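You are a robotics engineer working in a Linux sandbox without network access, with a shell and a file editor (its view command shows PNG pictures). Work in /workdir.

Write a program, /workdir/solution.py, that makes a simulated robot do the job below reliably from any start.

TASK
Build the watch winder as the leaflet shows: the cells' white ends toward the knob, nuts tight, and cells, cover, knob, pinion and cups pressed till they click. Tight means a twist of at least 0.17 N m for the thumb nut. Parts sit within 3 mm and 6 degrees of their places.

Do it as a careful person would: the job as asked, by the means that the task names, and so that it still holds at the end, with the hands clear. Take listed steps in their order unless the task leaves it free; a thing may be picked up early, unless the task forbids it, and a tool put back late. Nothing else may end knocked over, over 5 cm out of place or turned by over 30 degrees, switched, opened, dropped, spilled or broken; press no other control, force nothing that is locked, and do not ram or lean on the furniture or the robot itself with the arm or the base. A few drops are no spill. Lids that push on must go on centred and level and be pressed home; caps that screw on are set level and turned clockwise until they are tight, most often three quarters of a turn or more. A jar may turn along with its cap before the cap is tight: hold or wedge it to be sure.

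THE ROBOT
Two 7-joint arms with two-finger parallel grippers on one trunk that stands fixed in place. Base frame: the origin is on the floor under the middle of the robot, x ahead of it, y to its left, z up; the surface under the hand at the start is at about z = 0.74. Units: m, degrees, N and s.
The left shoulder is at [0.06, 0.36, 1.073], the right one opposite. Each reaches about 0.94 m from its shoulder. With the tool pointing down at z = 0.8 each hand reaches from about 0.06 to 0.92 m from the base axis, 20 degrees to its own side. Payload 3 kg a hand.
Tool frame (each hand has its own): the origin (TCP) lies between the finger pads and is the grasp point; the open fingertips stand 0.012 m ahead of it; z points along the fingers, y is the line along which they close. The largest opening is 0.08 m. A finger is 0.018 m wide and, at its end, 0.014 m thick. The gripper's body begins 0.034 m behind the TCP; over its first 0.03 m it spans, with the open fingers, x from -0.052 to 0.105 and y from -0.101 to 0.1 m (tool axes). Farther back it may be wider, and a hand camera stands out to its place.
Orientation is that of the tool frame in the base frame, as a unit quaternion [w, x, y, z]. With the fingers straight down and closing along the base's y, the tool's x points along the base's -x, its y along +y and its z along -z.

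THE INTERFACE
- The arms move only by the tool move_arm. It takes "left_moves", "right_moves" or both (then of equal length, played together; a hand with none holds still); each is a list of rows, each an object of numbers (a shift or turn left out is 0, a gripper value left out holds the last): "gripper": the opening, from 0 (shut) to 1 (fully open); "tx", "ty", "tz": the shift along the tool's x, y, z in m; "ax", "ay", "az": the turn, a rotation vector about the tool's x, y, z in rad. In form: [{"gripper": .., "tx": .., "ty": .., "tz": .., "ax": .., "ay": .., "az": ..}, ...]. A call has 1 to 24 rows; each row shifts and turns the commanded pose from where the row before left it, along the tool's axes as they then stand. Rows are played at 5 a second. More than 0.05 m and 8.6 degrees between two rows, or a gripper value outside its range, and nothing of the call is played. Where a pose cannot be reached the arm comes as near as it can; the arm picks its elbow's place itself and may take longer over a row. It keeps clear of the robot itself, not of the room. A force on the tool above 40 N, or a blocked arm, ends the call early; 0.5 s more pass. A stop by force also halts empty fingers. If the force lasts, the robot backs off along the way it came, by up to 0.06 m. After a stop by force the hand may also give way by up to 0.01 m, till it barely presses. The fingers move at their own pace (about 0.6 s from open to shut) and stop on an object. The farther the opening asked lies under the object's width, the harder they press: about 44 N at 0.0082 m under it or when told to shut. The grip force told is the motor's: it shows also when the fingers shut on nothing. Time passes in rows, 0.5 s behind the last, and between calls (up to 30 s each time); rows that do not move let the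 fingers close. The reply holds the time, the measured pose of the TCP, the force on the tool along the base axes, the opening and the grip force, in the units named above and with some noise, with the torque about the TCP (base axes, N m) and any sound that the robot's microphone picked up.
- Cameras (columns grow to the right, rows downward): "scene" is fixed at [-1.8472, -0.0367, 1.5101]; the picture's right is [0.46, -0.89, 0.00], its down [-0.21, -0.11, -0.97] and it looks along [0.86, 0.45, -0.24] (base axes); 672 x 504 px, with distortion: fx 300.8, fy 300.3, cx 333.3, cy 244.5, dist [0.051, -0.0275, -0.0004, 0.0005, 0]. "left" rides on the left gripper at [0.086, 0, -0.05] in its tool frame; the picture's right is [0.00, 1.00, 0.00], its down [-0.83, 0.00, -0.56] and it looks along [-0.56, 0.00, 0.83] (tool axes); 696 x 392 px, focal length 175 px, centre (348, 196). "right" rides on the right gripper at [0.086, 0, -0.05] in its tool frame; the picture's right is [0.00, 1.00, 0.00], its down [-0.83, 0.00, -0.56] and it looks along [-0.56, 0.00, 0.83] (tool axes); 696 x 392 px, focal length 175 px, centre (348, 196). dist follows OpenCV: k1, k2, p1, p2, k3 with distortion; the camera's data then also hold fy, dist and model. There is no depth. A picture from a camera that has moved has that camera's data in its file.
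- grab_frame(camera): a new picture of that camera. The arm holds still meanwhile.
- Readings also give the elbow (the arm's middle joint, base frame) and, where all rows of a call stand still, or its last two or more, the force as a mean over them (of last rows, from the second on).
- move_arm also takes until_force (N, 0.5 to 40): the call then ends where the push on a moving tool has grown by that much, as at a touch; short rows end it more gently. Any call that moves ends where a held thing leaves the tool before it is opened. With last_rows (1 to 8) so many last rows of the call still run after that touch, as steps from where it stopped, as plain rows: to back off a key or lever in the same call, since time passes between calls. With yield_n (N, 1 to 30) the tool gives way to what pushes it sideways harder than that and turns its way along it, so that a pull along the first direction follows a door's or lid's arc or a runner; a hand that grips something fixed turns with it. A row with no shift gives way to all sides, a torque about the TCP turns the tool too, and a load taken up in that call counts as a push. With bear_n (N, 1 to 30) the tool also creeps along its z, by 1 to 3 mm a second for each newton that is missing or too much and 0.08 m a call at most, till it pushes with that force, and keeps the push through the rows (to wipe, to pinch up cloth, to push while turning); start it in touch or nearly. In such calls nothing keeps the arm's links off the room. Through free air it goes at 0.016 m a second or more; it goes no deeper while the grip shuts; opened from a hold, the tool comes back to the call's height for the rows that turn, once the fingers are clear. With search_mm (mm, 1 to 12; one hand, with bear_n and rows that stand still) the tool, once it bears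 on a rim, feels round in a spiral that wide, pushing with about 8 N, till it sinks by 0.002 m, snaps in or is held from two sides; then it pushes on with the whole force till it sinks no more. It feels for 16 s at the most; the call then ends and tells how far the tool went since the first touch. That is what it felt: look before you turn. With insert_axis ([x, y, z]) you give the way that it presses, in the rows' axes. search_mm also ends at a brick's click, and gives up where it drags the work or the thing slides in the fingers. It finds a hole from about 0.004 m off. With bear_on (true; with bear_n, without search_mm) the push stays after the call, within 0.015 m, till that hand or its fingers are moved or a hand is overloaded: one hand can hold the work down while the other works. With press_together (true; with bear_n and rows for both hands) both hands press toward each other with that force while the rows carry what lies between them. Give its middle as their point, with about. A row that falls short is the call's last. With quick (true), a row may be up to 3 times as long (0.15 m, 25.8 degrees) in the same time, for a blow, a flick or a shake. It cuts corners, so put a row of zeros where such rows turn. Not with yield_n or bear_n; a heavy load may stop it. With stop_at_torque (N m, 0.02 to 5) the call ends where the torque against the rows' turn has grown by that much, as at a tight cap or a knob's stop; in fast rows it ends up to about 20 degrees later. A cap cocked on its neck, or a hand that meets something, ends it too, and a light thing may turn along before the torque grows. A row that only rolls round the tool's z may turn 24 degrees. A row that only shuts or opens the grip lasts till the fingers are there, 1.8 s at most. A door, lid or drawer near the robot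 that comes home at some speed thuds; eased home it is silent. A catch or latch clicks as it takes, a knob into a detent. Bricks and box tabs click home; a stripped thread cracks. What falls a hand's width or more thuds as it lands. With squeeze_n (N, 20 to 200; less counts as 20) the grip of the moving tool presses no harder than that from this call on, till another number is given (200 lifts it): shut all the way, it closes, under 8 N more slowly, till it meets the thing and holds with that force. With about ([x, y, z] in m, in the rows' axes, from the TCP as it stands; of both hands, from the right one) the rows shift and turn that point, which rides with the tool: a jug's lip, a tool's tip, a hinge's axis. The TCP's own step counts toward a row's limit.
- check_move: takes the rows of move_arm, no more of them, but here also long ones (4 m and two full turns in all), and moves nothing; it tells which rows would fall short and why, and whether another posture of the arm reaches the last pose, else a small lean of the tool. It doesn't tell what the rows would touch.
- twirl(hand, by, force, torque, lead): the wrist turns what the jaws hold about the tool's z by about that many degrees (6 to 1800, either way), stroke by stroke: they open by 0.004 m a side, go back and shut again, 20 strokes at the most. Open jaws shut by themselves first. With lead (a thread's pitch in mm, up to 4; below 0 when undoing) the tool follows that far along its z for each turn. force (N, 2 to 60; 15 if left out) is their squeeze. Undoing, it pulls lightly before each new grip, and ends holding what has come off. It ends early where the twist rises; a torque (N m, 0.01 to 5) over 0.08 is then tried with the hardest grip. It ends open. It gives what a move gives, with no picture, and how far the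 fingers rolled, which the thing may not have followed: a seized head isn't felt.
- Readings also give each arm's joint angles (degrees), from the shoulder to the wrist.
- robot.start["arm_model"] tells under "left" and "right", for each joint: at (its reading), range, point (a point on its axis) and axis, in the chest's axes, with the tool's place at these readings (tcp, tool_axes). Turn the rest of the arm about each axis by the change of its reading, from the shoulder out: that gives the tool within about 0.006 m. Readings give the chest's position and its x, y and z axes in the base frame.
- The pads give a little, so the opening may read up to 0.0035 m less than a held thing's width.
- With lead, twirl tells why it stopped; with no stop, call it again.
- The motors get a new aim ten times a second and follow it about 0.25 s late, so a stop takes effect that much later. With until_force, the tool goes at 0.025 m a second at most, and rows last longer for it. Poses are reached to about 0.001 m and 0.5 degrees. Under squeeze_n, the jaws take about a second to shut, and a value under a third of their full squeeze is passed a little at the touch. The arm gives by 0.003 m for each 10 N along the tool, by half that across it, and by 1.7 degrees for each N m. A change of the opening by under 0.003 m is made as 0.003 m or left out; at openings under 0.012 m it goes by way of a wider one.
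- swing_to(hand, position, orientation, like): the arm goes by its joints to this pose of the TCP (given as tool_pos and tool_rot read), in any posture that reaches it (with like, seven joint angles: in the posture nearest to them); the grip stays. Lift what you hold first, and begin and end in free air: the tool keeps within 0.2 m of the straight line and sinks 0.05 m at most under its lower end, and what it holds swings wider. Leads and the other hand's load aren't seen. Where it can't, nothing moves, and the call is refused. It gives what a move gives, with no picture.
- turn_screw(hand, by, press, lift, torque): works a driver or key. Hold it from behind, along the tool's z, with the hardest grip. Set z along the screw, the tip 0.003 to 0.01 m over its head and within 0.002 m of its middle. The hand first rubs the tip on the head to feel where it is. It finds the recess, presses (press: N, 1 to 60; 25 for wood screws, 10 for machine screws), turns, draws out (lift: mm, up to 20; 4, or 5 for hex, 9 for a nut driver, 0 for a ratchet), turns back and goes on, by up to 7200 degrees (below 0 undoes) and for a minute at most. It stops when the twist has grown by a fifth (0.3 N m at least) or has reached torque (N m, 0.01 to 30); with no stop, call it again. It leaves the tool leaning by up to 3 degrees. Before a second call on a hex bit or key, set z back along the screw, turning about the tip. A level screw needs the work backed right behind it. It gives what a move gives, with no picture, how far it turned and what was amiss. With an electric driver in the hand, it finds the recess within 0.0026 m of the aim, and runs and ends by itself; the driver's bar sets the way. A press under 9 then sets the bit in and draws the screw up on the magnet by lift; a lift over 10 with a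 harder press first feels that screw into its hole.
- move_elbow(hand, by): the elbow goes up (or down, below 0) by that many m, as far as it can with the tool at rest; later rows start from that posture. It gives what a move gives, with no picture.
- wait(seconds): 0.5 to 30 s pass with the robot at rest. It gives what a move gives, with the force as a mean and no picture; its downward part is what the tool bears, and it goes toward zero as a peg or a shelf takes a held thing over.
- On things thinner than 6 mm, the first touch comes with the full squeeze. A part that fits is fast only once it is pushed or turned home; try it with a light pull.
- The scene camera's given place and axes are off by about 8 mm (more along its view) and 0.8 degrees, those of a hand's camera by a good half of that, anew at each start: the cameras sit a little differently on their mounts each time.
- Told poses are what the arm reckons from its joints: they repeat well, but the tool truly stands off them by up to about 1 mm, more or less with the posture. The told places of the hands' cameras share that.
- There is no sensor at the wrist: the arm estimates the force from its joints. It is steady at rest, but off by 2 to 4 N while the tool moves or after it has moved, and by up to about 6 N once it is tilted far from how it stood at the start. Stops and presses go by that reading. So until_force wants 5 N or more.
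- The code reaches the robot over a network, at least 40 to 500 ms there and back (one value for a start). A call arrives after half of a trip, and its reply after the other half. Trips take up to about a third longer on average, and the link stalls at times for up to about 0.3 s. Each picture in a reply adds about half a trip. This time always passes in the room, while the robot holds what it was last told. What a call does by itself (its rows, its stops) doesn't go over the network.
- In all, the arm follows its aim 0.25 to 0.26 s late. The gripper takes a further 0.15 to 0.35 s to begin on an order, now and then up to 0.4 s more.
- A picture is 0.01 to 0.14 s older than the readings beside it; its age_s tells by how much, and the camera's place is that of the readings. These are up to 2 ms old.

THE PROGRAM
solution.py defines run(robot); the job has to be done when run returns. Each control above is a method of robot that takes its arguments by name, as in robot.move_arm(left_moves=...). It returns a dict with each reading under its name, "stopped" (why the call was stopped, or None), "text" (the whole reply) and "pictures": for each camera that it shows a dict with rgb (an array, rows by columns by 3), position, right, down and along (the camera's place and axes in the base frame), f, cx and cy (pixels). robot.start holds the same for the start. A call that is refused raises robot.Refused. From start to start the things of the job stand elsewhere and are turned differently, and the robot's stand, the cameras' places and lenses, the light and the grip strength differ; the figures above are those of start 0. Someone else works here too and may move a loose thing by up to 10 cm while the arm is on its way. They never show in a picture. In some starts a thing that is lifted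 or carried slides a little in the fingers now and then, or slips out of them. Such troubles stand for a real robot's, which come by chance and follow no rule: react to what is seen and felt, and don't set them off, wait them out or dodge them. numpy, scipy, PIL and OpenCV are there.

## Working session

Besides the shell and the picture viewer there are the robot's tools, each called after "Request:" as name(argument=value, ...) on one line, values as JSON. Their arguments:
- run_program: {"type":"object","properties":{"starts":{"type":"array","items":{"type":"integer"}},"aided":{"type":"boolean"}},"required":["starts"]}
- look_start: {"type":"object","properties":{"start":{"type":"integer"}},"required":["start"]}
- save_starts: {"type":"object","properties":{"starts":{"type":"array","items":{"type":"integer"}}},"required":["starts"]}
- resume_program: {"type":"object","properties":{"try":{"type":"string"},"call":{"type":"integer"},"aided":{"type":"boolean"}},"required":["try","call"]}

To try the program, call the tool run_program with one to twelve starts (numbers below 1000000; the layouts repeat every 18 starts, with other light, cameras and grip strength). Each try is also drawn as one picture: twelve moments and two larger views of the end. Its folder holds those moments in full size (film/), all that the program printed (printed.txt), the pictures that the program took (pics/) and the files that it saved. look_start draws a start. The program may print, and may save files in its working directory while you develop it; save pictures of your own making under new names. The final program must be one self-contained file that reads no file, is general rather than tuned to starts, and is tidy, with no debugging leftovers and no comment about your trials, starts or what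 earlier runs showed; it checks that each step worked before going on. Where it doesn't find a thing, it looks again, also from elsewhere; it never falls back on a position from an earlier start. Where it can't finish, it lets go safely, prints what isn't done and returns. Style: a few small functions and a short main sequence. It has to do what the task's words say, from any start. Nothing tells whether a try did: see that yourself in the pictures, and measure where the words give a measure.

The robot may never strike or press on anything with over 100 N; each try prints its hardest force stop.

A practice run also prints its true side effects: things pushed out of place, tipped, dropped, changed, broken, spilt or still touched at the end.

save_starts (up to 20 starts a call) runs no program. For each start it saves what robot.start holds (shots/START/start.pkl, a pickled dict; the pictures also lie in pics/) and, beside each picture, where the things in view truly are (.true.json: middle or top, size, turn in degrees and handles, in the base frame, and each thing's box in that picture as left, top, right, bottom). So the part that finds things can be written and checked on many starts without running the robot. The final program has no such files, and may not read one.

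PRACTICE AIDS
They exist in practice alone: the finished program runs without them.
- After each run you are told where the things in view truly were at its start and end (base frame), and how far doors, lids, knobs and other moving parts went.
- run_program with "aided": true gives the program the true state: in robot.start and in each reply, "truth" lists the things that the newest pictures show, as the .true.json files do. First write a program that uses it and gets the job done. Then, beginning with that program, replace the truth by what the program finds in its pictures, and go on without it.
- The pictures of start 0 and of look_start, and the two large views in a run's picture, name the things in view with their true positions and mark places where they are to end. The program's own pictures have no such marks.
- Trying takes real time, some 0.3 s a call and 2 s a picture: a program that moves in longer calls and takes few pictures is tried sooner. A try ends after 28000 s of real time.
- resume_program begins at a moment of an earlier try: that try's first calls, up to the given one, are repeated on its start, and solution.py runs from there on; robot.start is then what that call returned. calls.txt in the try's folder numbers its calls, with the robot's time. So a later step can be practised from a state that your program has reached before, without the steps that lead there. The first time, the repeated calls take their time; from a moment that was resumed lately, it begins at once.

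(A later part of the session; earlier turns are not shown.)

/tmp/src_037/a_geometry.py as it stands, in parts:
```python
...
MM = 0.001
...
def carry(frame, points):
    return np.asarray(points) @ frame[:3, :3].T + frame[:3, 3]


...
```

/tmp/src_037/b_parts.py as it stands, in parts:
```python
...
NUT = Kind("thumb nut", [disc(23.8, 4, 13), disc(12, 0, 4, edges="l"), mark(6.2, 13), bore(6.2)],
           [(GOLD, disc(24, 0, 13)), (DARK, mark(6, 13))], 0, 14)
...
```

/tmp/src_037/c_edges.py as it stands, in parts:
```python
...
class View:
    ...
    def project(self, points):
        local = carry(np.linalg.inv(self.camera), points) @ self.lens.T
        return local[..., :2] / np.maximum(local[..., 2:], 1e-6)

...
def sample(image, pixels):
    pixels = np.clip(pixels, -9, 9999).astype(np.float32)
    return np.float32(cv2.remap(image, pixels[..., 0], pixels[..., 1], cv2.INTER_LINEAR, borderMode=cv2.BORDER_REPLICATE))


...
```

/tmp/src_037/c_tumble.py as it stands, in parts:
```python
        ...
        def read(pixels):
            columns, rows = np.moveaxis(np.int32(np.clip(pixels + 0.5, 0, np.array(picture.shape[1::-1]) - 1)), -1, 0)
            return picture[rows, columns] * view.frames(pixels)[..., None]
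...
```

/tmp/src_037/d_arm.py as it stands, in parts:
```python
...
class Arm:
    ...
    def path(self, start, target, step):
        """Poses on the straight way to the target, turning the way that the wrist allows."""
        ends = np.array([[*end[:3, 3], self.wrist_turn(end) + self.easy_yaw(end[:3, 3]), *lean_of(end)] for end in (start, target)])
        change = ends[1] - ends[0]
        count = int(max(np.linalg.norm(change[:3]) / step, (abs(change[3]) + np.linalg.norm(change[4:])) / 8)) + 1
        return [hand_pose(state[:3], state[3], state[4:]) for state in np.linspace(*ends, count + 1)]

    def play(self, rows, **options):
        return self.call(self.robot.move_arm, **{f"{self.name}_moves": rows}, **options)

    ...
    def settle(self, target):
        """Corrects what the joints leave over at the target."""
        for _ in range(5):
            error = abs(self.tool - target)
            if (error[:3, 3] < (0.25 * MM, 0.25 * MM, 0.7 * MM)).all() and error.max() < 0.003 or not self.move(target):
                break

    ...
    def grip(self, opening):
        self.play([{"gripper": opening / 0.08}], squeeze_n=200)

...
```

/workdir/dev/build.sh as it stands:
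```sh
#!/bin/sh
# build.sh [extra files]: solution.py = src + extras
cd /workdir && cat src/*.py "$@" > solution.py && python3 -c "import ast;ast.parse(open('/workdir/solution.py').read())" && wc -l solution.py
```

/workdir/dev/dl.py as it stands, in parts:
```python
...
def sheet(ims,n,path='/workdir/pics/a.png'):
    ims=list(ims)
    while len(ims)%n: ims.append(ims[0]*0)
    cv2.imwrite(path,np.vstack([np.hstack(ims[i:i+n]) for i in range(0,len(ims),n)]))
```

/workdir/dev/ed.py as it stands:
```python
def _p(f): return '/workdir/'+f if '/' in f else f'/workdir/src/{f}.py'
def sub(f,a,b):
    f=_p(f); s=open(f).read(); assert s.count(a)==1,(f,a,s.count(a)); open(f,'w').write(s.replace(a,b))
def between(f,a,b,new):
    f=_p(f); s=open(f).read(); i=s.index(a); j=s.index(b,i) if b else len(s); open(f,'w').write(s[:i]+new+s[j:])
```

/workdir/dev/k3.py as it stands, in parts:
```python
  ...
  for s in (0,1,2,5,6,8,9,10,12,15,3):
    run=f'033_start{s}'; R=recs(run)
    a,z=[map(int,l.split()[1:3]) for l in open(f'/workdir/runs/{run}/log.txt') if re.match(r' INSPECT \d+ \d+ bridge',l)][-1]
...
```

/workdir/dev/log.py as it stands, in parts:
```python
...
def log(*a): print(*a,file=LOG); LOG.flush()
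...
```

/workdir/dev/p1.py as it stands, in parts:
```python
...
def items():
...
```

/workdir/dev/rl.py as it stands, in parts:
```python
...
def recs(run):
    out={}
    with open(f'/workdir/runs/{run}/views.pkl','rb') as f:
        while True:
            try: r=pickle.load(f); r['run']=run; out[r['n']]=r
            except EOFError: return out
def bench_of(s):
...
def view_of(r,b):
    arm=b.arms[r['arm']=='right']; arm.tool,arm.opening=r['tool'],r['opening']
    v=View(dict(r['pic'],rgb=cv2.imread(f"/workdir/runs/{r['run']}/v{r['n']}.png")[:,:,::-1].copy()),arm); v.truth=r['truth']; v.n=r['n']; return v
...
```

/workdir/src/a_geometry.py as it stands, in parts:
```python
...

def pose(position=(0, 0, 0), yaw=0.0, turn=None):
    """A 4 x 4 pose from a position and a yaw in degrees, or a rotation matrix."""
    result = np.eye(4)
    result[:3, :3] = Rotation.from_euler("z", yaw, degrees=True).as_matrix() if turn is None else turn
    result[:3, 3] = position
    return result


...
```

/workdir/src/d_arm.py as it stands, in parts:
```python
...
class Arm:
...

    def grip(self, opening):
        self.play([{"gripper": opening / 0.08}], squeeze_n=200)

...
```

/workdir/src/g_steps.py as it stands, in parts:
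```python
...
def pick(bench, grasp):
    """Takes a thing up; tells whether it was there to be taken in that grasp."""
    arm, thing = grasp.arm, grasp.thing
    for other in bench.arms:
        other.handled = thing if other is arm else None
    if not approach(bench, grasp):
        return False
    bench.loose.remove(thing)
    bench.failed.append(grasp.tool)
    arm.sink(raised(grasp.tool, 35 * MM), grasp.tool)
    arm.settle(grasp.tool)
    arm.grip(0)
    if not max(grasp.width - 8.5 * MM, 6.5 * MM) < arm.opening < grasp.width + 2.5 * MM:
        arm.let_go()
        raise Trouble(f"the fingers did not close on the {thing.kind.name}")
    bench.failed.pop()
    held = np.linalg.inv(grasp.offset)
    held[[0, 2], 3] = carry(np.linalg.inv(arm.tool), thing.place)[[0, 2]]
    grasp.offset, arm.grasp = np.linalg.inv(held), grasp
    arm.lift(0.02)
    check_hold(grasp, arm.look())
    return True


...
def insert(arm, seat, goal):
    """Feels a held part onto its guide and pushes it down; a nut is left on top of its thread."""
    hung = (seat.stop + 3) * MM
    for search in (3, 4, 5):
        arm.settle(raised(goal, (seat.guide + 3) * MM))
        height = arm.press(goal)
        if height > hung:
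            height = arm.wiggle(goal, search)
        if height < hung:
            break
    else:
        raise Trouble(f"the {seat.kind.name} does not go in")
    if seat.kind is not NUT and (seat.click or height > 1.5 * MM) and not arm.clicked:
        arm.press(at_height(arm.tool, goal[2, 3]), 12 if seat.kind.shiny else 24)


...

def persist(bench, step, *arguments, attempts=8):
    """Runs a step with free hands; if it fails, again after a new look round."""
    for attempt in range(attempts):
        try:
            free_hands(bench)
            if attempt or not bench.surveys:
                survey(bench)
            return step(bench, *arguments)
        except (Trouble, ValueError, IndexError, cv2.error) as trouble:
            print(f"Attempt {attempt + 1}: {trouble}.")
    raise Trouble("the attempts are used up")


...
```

```bash
cd /workdir/dev; cat > z1.py <<'E'
import glob,re,numpy as np,sys
for d in sorted(sum([glob.glob(f'/workdir/runs/{r}_*') for r in sys.argv[1:]],[])):
    L=open(d+'/log.txt').read().split('\n')
    for i,l in enumerate(L):
        if 'left the tool' in l and 'slipped' in L[i+1]:
            p=np.array(re.search(r'\[([^\]]*)\]',l)[1].split(),float); row=re.search(r'row (\d+)',l)[1]; n=re.search(r' [lr] (\d+)',l)[1]
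            name=re.search(r'the (.*) slipped',L[i+1])[1]
            ins=next((x for x in L[i:i+200] if x.startswith(' INSPECT')),'')
            m=re.search(r'-> (.*?) \[([^\]]*)\]',ins)
            if m and 'nothing' not in m[1]:
                q=np.array(m[2].split(),float); print(f"{d[-12:]} {name:12} row {row}/{n} z {p[2]-740:.0f} d {np.linalg.norm(q[:2]-p[:2]):.0f} {m[1].split('#')[1:]} z {q[2]-740:.0f}")
            else: print(f"{d[-12:]} {name:12} row {row}/{n} z {p[2]-740:.0f} lost")
E
python3 z1.py 030 035 038 039
```

```text
/030_start10 spacer       row 12/20 z 78 d 39 ['1'] z 0
/030_start10 cup          row 2/2 z 96 d 2 [] z 0
/030_start11 small gear   row 1/1 z 68 d 23 ['1'] z 0
/030_start11 large gear   row 7/18 z 71 lost
/030_start14 thumb nut    row 4/18 z 86 d 29 [] z 0
035_start100 cell         row 3/3 z 33 d 30 [] z 0
035_start100 cover        row 7/24 z 71 d 27 [] z 0
035_start101 thumb nut    row 13/22 z 96 lost
035_start102 cell         row 5/12 z 90 d 27 [] z 0
035_start103 large gear   row 10/24 z 107 d 411 ['1'] z 0
035_start104 knob         row 1/14 z 68 d 11 ['2'] z 0
035_start104 cup          row 8/8 z 72 d 27 [] z 0
035_start106 cell         row 7/16 z 69 d 27 [] z 0
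035_start106 large gear   row 18/24 z 91 d 41 [] z 0
035_start106 cup          row 1/20 z 72 d 3 [] z 0
035_start106 cup          row 6/20 z 78 d 36 [] z 0
035_start109 bridge       row 9/10 z 96 lost
035_start111 small gear   row 12/14 z 29 d 2 [] z 0
038_start138 motor        row 1/2 z 59 d 18 [] z 0
038_start138 silver watch row 3/3 z 51 d 9 [] z 0
038_start138 silver watch row 1/1 z 80 d 6 [] z 0
038_start139 silver watch row 17/17 z 156 d 67 ['1'] z 0
038_start139 silver watch row 2/2 z 113 d 13 [] z 0
039_start148 cover        row 5/16 z 99 d 50 ['4'] z 0
039_start148 cover        row 1/13 z 72 d 28 ['2'] z 0
039_start148 cup          row 2/2 z 101 d 6 [] z 0
039_start149 cell         row 8/24 z 94 d 22 [] z 0
039_start150 cell         row 23/24 z 101 d 25 [] z 0
039_start150 cell         row 2/2 z 82 d 6 [] z 0
039_start150 cover        row 3/3 z 40 d 2 [] z 1
039_start150 thumb nut    row 1/1 z 70 d 78 ['2'] z -0
039_start150 thumb nut    row 4/16 z 68 d 23 ['2'] z 0
039_start150 thumb nut    row 3/3 z 34 d 2 [] z 0
039_start153 motor        row 1/1 z 83 d 37 ['2'] z 0
039_start153 thumb nut    row 7/24 z 66 lost
039_start154 spacer       row 8/20 z 77 d 30 ['1'] z 0
039_start154 silver watch row 2/2 z 120 d 89 ['1'] z 0
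039_start154 silver watch row 1/1 z 88 d 67 [] z 0
039_start158 cover        row 4/20 z 70 d 29 [] z 1
039_start158 spacer       row 12/22 z 76 d 69 ['1'] z 0
039_start158 thumb nut    row 3/3 z 34 d 3 [] z 0
039_start158 silver watch row 3/3 z 50 d 4 [] z 0
```

```bash
cd /workdir/dev; ls | tr '\n' ' '; ls ../pics | head -50 | tr '\n' ' '; ls ../runs | cut -d_ -f1 | uniq -c | tr '\n' ' '; ls ../runs/001* ../runs/002* | head -40 | tr '\n' ' '
```

```text
L.sh b1.py b2.py b2b.py b3.py b4.py build.sh cal1.py cal16r.npy cal2.py col.pkl col.py dl.py e.py e6.sh ed.py efit.py ev.sh fd.py g1.py g2.py g3.py h1.py h2.py i1.py i2.py i3.py i4.py i5.py i6.py i7.py i8.py i9.py j6.py k.sh k1.py k2.py k3.py k4.py k5.py k6.py k7.py lay_0.pkl lay_1.pkl lay_10.pkl lay_11.pkl lay_13.pkl lay_14.pkl lay_17.pkl lay_2.pkl lay_3.pkl lay_4.pkl lay_5.pkl lay_7.pkl log.py m2.py maps.py meas.py mounts.pkl o1.py o10.py o11.py o12.py o13.py o2.py o3.py o4.py o5.py o6.py o7.py o8.py o9.py p.out p1.py p2.py p3.py p4.py p5.py plot.py post.py q.py q1.py q2.py r1.py r2.py r3.py r4.py r5.py r6.py r7.py r8.py rl.py s1.py s2.py s3.py s4.py s5.py s6.py s7.py s8.py s9.py sm.sh t1.py t2.py t3.py t4.py t_stock.py tri.py u1.py u2.py u3.py u4.py v.py v2.py w1.py w10.py w2.py w3.py w4.py w5.py w6.py w7.py w8.py w9.py x0.py x1.py x2.py x3.py x4.py x5.py x6.py x7.py x8.py x9.py xlib.py y1.py y2.py z1.py a.png b.png far.png l00.png l01.png l02.png l10.png l11.png l12.png l20.png l21.png l22.png m0.png m1.png m2.png       1 002       1 003       1 004       1 005       6 006       6 007       1 008       1 009       1 010       1 011       1 012       1 013       1 014       1 015       1 016       1 017       1 018       1 019       1 020       1 021       2 022       2 023       4 024      12 025       6 026       6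 027      10 028      12 029      12 030      12 031      12 032      12 033       8 034      12 035      12 036      12 037      12 038      12 039 ../runs/002_start16: calls.txt film.png printed.txt solution.py v_far.pkl v_far.png v_l00.pkl v_l00.png v_l01.pkl v_l01.png v_l02.pkl v_l02.png v_l10.pkl v_l10.png v_l11.pkl v_l11.png v_l12.pkl v_l12.png v_l20.pkl v_l20.png v_l21.pkl v_l21.png v_l22.pkl v_l22.png ls: cannot access '../runs/001*': No such file or directory
```

```bash
cd /workdir/dev; cat > lf.py <<'E'
from rl import *
ims=[]
for s in eval(sys.argv[1]):
    run=('038' if s<148 else '039')+f'_start{s}'; R=recs(run); last=R[max(R)]; b=bench_of(last['state']); Lf=b.leaflet.pose
    u,v=np.meshgrid(np.linspace(226,-226,440),np.linspace(1,0,280))
    P=carry(Lf,np.dstack([-3+96*v,u,265*v]).reshape(-1,3)*MM); best=None
    for n,r in R.items():
        if r['held']: continue
        pic=r['pic']; cam=np.array(pic['position']); A=np.stack([pic[k] for k in('right','down','along')],1)
        q=(P[::997]-cam)@A; px=q[:,:2]/np.maximum(q[:,2:],1e-6)*175; ins=(abs(px)<(348,196)).all(1)
        sc=(ins*np.minimum(1/np.maximum(q[:,2],0.05),6)).mean()*ins.mean()
        if best is None or sc>best[0]: best=sc,n
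    vw=view_of(R[best[1]],b); im=sample(vw.image,vw.project(P).reshape(280,440,2)).astype(np.uint8)[...,::-1].copy()
    cv2.putText(im,str(s),(5,20),0,0.6,(0,0,255),2); ims.append(im)
sheet(ims,3)
E
OMP_NUM_THREADS=1 python3 lf.py "range(136,145)"
```

```text
(no output)
```

View /workdir/pics/a.png

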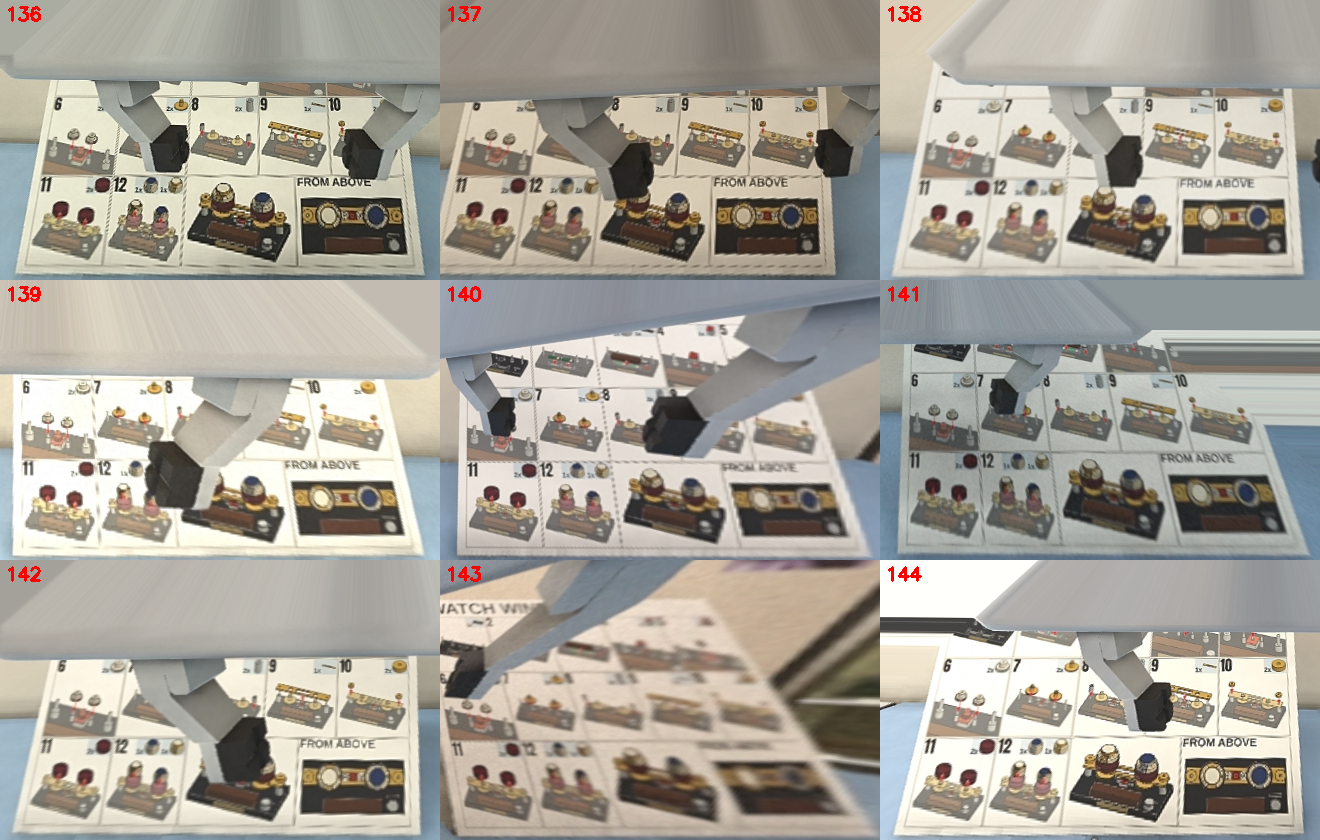

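```bash
cd /workdir/dev; OMP_NUM_THREADS=1 python3 lf.py "range(145,154)"; python3 -c "
import cv2,numpy as np
a=cv2.imread('../pics/a.png'); cv2.imwrite('../pics/a.png',cv2.resize(a,None,fx=.7,fy=.7,interpolation=cv2.INTER_AREA))
I=[cv2.imread(f'../pics/m{i}.png') for i in range(3)]; print([i.shape for i in I])"
```

```text
[(1920, 1392, 3), (1920, 1392, 3), (1920, 1392, 3)]
```

View /workdir/pics/a.png

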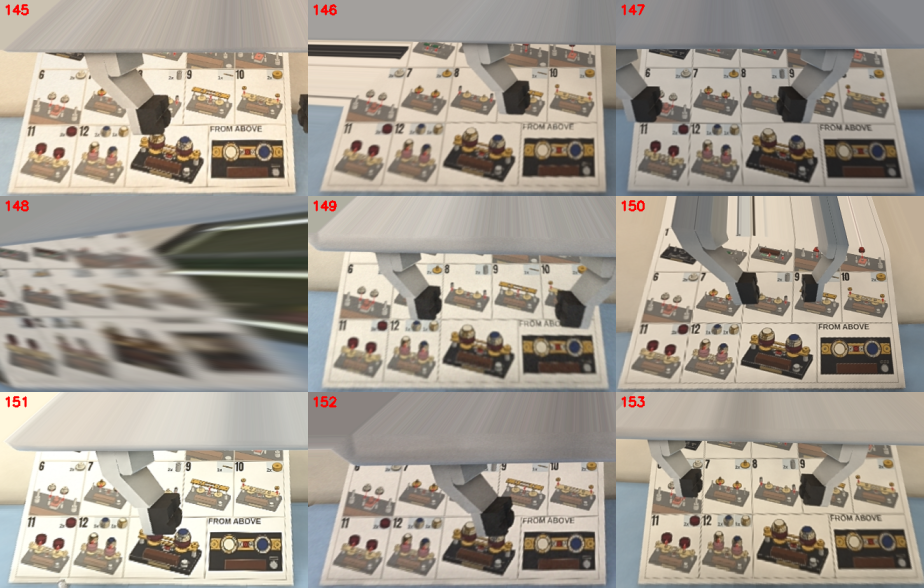

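View /workdir/pics/m0.png

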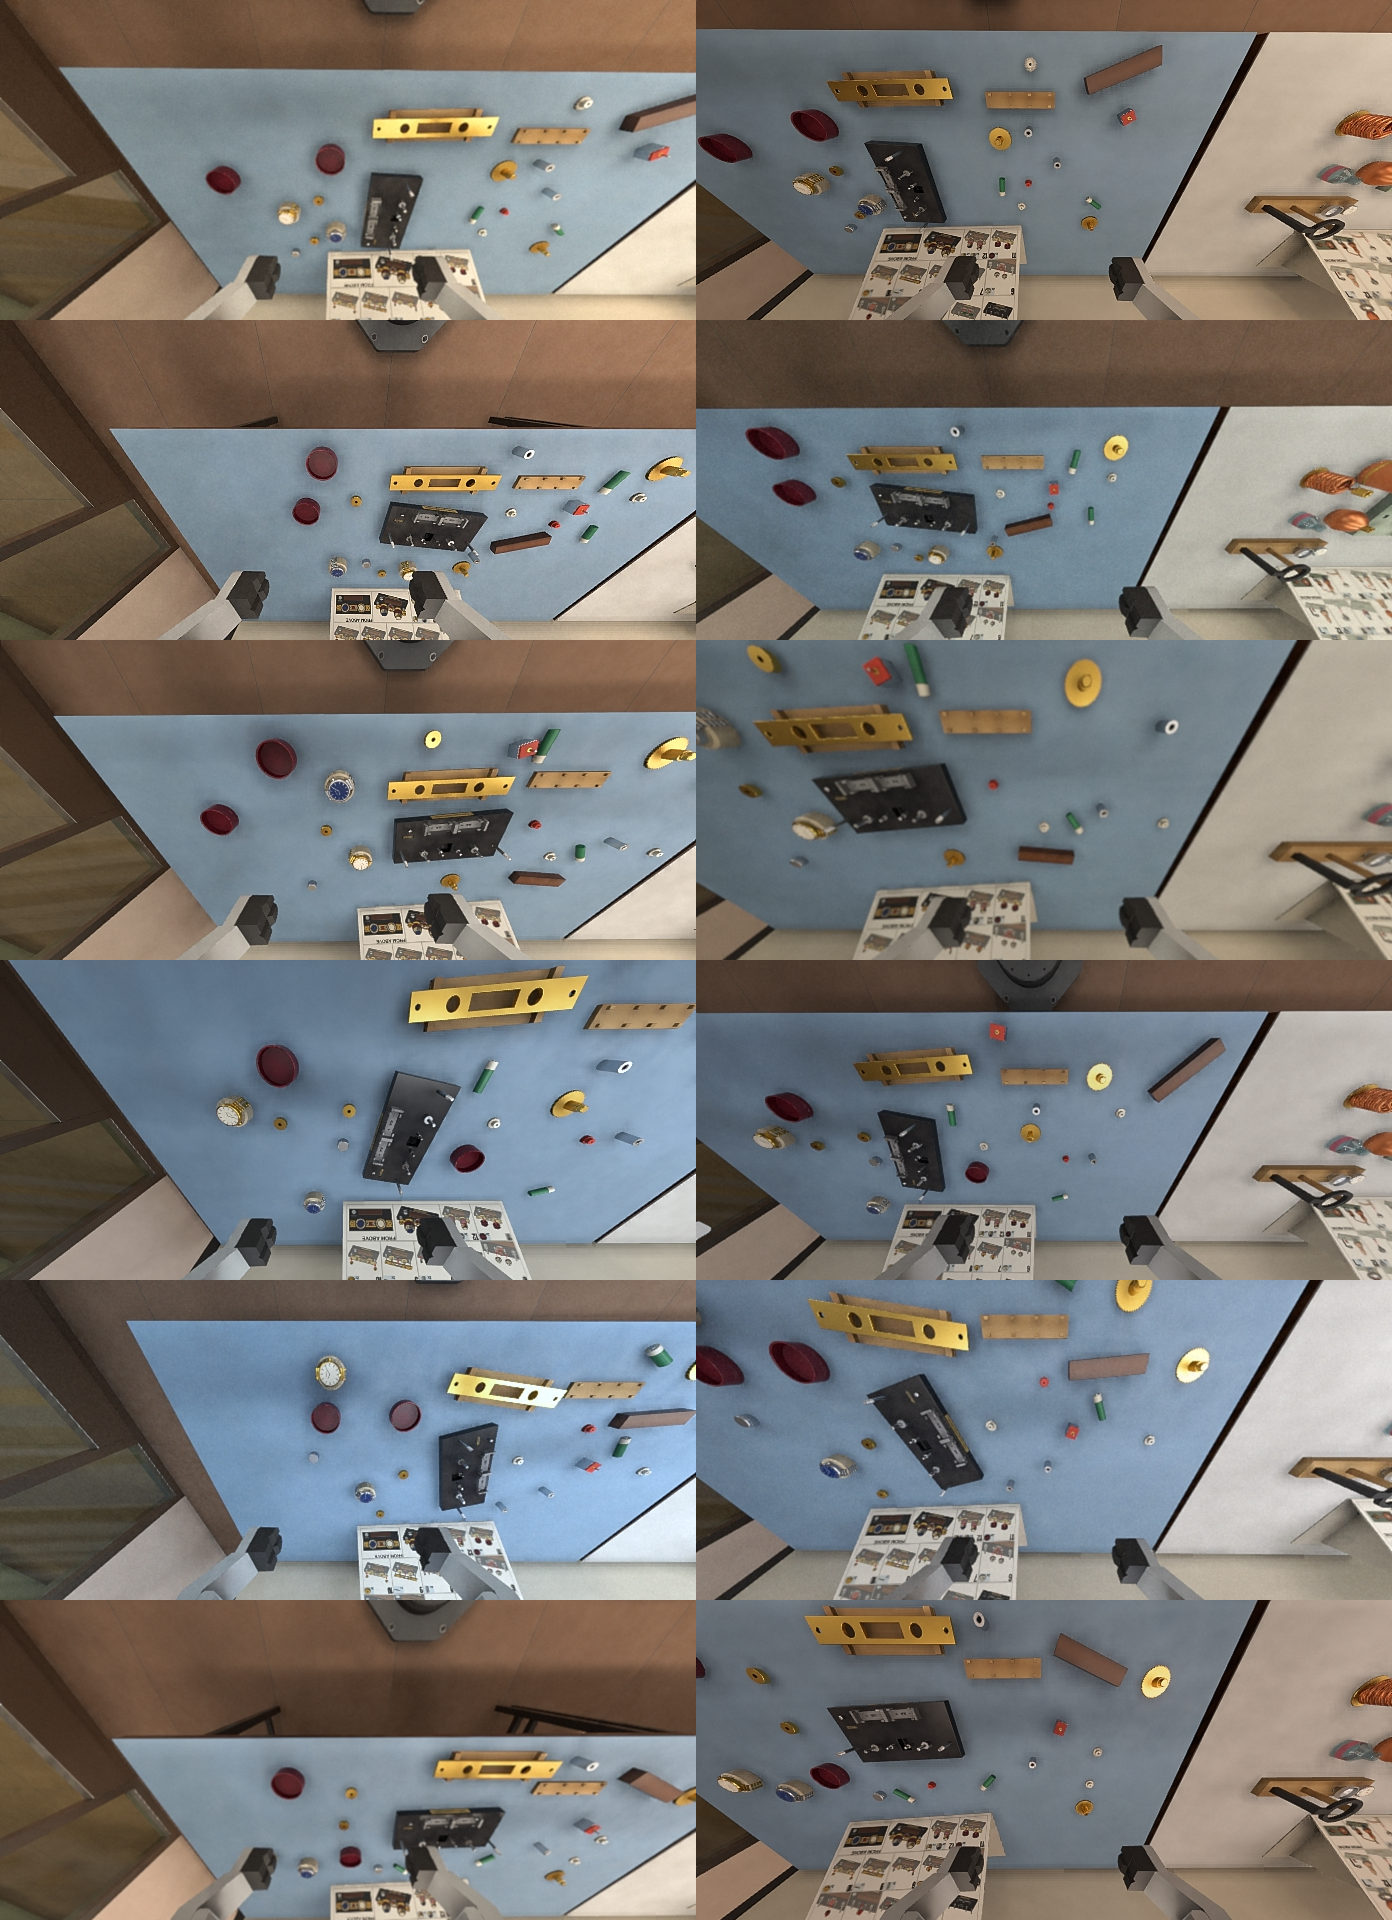

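```bash
cd /workdir/dev; python3 -c "
import cv2,numpy as np
I=[cv2.imread(f'../pics/l{k}.png') for k in ('00','01','02','22')]; print([i.shape for i in I])
I=[cv2.resize(i,(696,392),interpolation=cv2.INTER_AREA) for i in I]
cv2.imwrite('../pics/a.png',np.vstack([np.hstack(I[:2]),np.hstack(I[2:])]))"
```

```text
[(945, 1350, 3), (945, 1350, 3), (945, 1350, 3), (945, 1350, 3)]
```

View /workdir/pics/a.png

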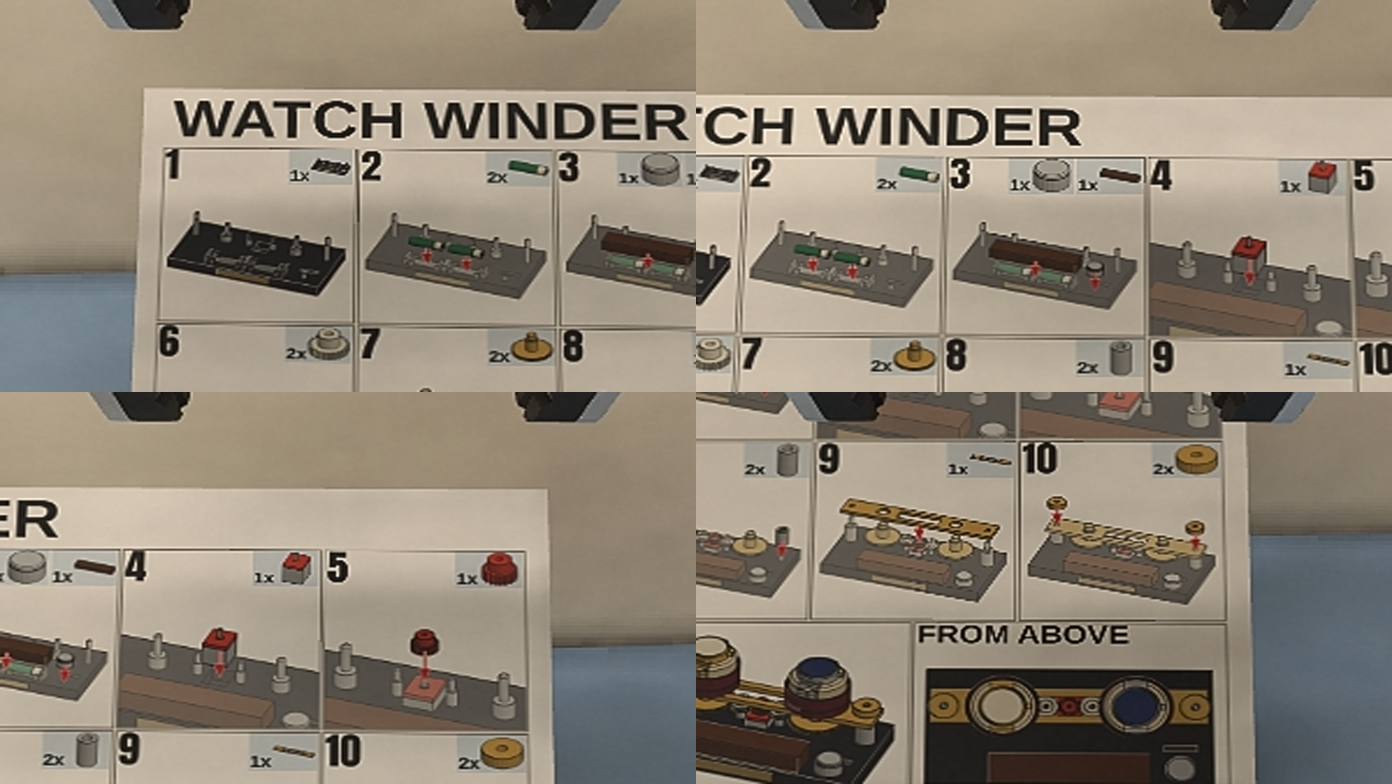

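```bash
cd /workdir/dev; cat x5.py | head -30; grep -h -A0 "FAKE\|DROP" ../runs/032_start1/log.txt | head -3
```

```text
# ======== development: deliberate drops
DROP=dict(p=0.15,left=None,grasp=None,rng=None,count={})
_play=Arm.play
def _play2(self,rows,**o):
    g=self.grasp
    if DROP['rng'] is None: DROP['rng']=np.random.default_rng(int(self.robot.start['left_tool_pos'][0]*1e4)+globals().get('SEED',0))
    if g and g is not DROP['grasp']:
        k=len(DEV['bench'].done); DROP['grasp']=g; DROP['left']=DROP['rng'].integers(2,16) if DROP['rng'].random()<DROP['p'] and DROP['count'].get(k,0)<2 else None
    if g and DROP['left'] is not None and not o:
        i=DROP['left']; DROP['left']-=len(rows)
        if i<len(rows):
            DROP['left']=None; T=self.tool.copy()
            for r in rows[:i+3]: T=T@twist(np.array([r.get(a,0) for a in('tx','ty','tz','ax','ay','az')]))
            load=Thing(g.thing.kind,at_height(T@np.linalg.inv(g.offset),TABLE+0.005))
            if len(DEV['bench'].done)<8 and g.thing.kind is not COVER or not load.touches(DEV['bench'].base,0.01) and not BASE.solids[0].holds(carry(np.linalg.inv(DEV['bench'].base.pose),load.place),0.01):
                rows=[dict(r) for r in rows[:i+4]]; rows[i]['gripper']=min(1,(self.opening+0.006)/0.08); k=len(DEV['bench'].done); DROP['count'][k]=DROP['count'].get(k,0)+1
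                self.grasp=None; _play(self,rows); self.handled=Thing(g.thing.kind,self.tool@np.linalg.inv(g.offset)); log('  FAKE left the tool',g.thing.kind.name,pstr(self.tool@np.linalg.inv(g.offset)))
                raise Trouble(f'the {g.thing.kind.name} was dropped')
    return _play(self,rows,**o)
Arm.play=_play2
  FAKE left the tool cup [ 534.6 -212.1  787.7   -0.2   -0.1 -115.7]
```

```bash
cd /workdir/dev; cat > z2.py <<'E'
import glob,re,numpy as np,sys
out=[]
for d in sorted(sum([glob.glob(f'/workdir/runs/{r}_*') for r in sys.argv[1:]],[])):
    L=open(d+'/log.txt').read().split('\n')
    for i,l in enumerate(L):
        if 'FAKE left the tool' in l:
            p=np.array(re.search(r'\[([^\]]*)\]',l)[1].split(),float)
            ins=next((x for x in L[i:i+200] if x.startswith(' INSPECT')),'')
            m=re.search(r'-> (.*?) \[([^\]]*)\]',ins)
            if m and 'nothing' not in m[1]:
                q=np.array(m[2].split(),float); out.append(f"{m[1]} h{p[2]-740:.0f} d{np.linalg.norm(q[:2]-p[:2]):.0f}")
print(*sorted(out),sep=' | ')
E
python3 z2.py 032
```

```text
bridge h69 d39 | bridge h82 d41 | cell h20 d3 | cell h82 d108 | cover h55 d66 | cup h20 d2 | cup h47 d58 | cup h48 d57 | cup#2 h48 d13 | gold watch h62 d38 | gold watch h94 d44 | large gear h51 d31 | motor h20 d1 | motor#2 h83 d211 | pinion h81 d47 | silver watch h121 d33 | small gear#2 h62 d58 | spacer h50 d30 | spacer h51 d55 | spacer h82 d16 | spacer#1 h65 d10 | spacer#1 h71 d16 | thumb nut h20 d1 | thumb nut h50 d4 | thumb nut h51 d36 | thumb nut h82 d42
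```

```bash
cd /workdir/dev; cp -r ../src /tmp/src_039; cat > /tmp/e4.py <<'E'
import sys; sys.path.insert(0,'/workdir/dev')
from ed import *
sub('d_arm','''    def grip(self, opening):
        self.play([{"gripper": opening / 0.08}], squeeze_n=200)''','''    def grip(self, opening, squeeze=200):
        self.play([{"gripper": opening / 0.08}], squeeze_n=squeeze)''')
sub('g_steps','''    arm.settle(grasp.tool)
    arm.grip(0)
''','''    arm.settle(grasp.tool)
    arm.grip(0, squeeze=20)
''')
sub('g_steps','''    if seat.kind is not NUT and (seat.click or height > 1.5 * MM) and not arm.clicked:
''','''    if seat.kind is not NUT and (seat.click or height > 1.5 * MM) and not arm.clicked:
        arm.grip(0)
''')
sub('g_steps','attempts=8','attempts=10')
E
python3 /tmp/e4.py; cd ..; dev/build.sh dev/log.py
```

```text
1793 solution.py
```

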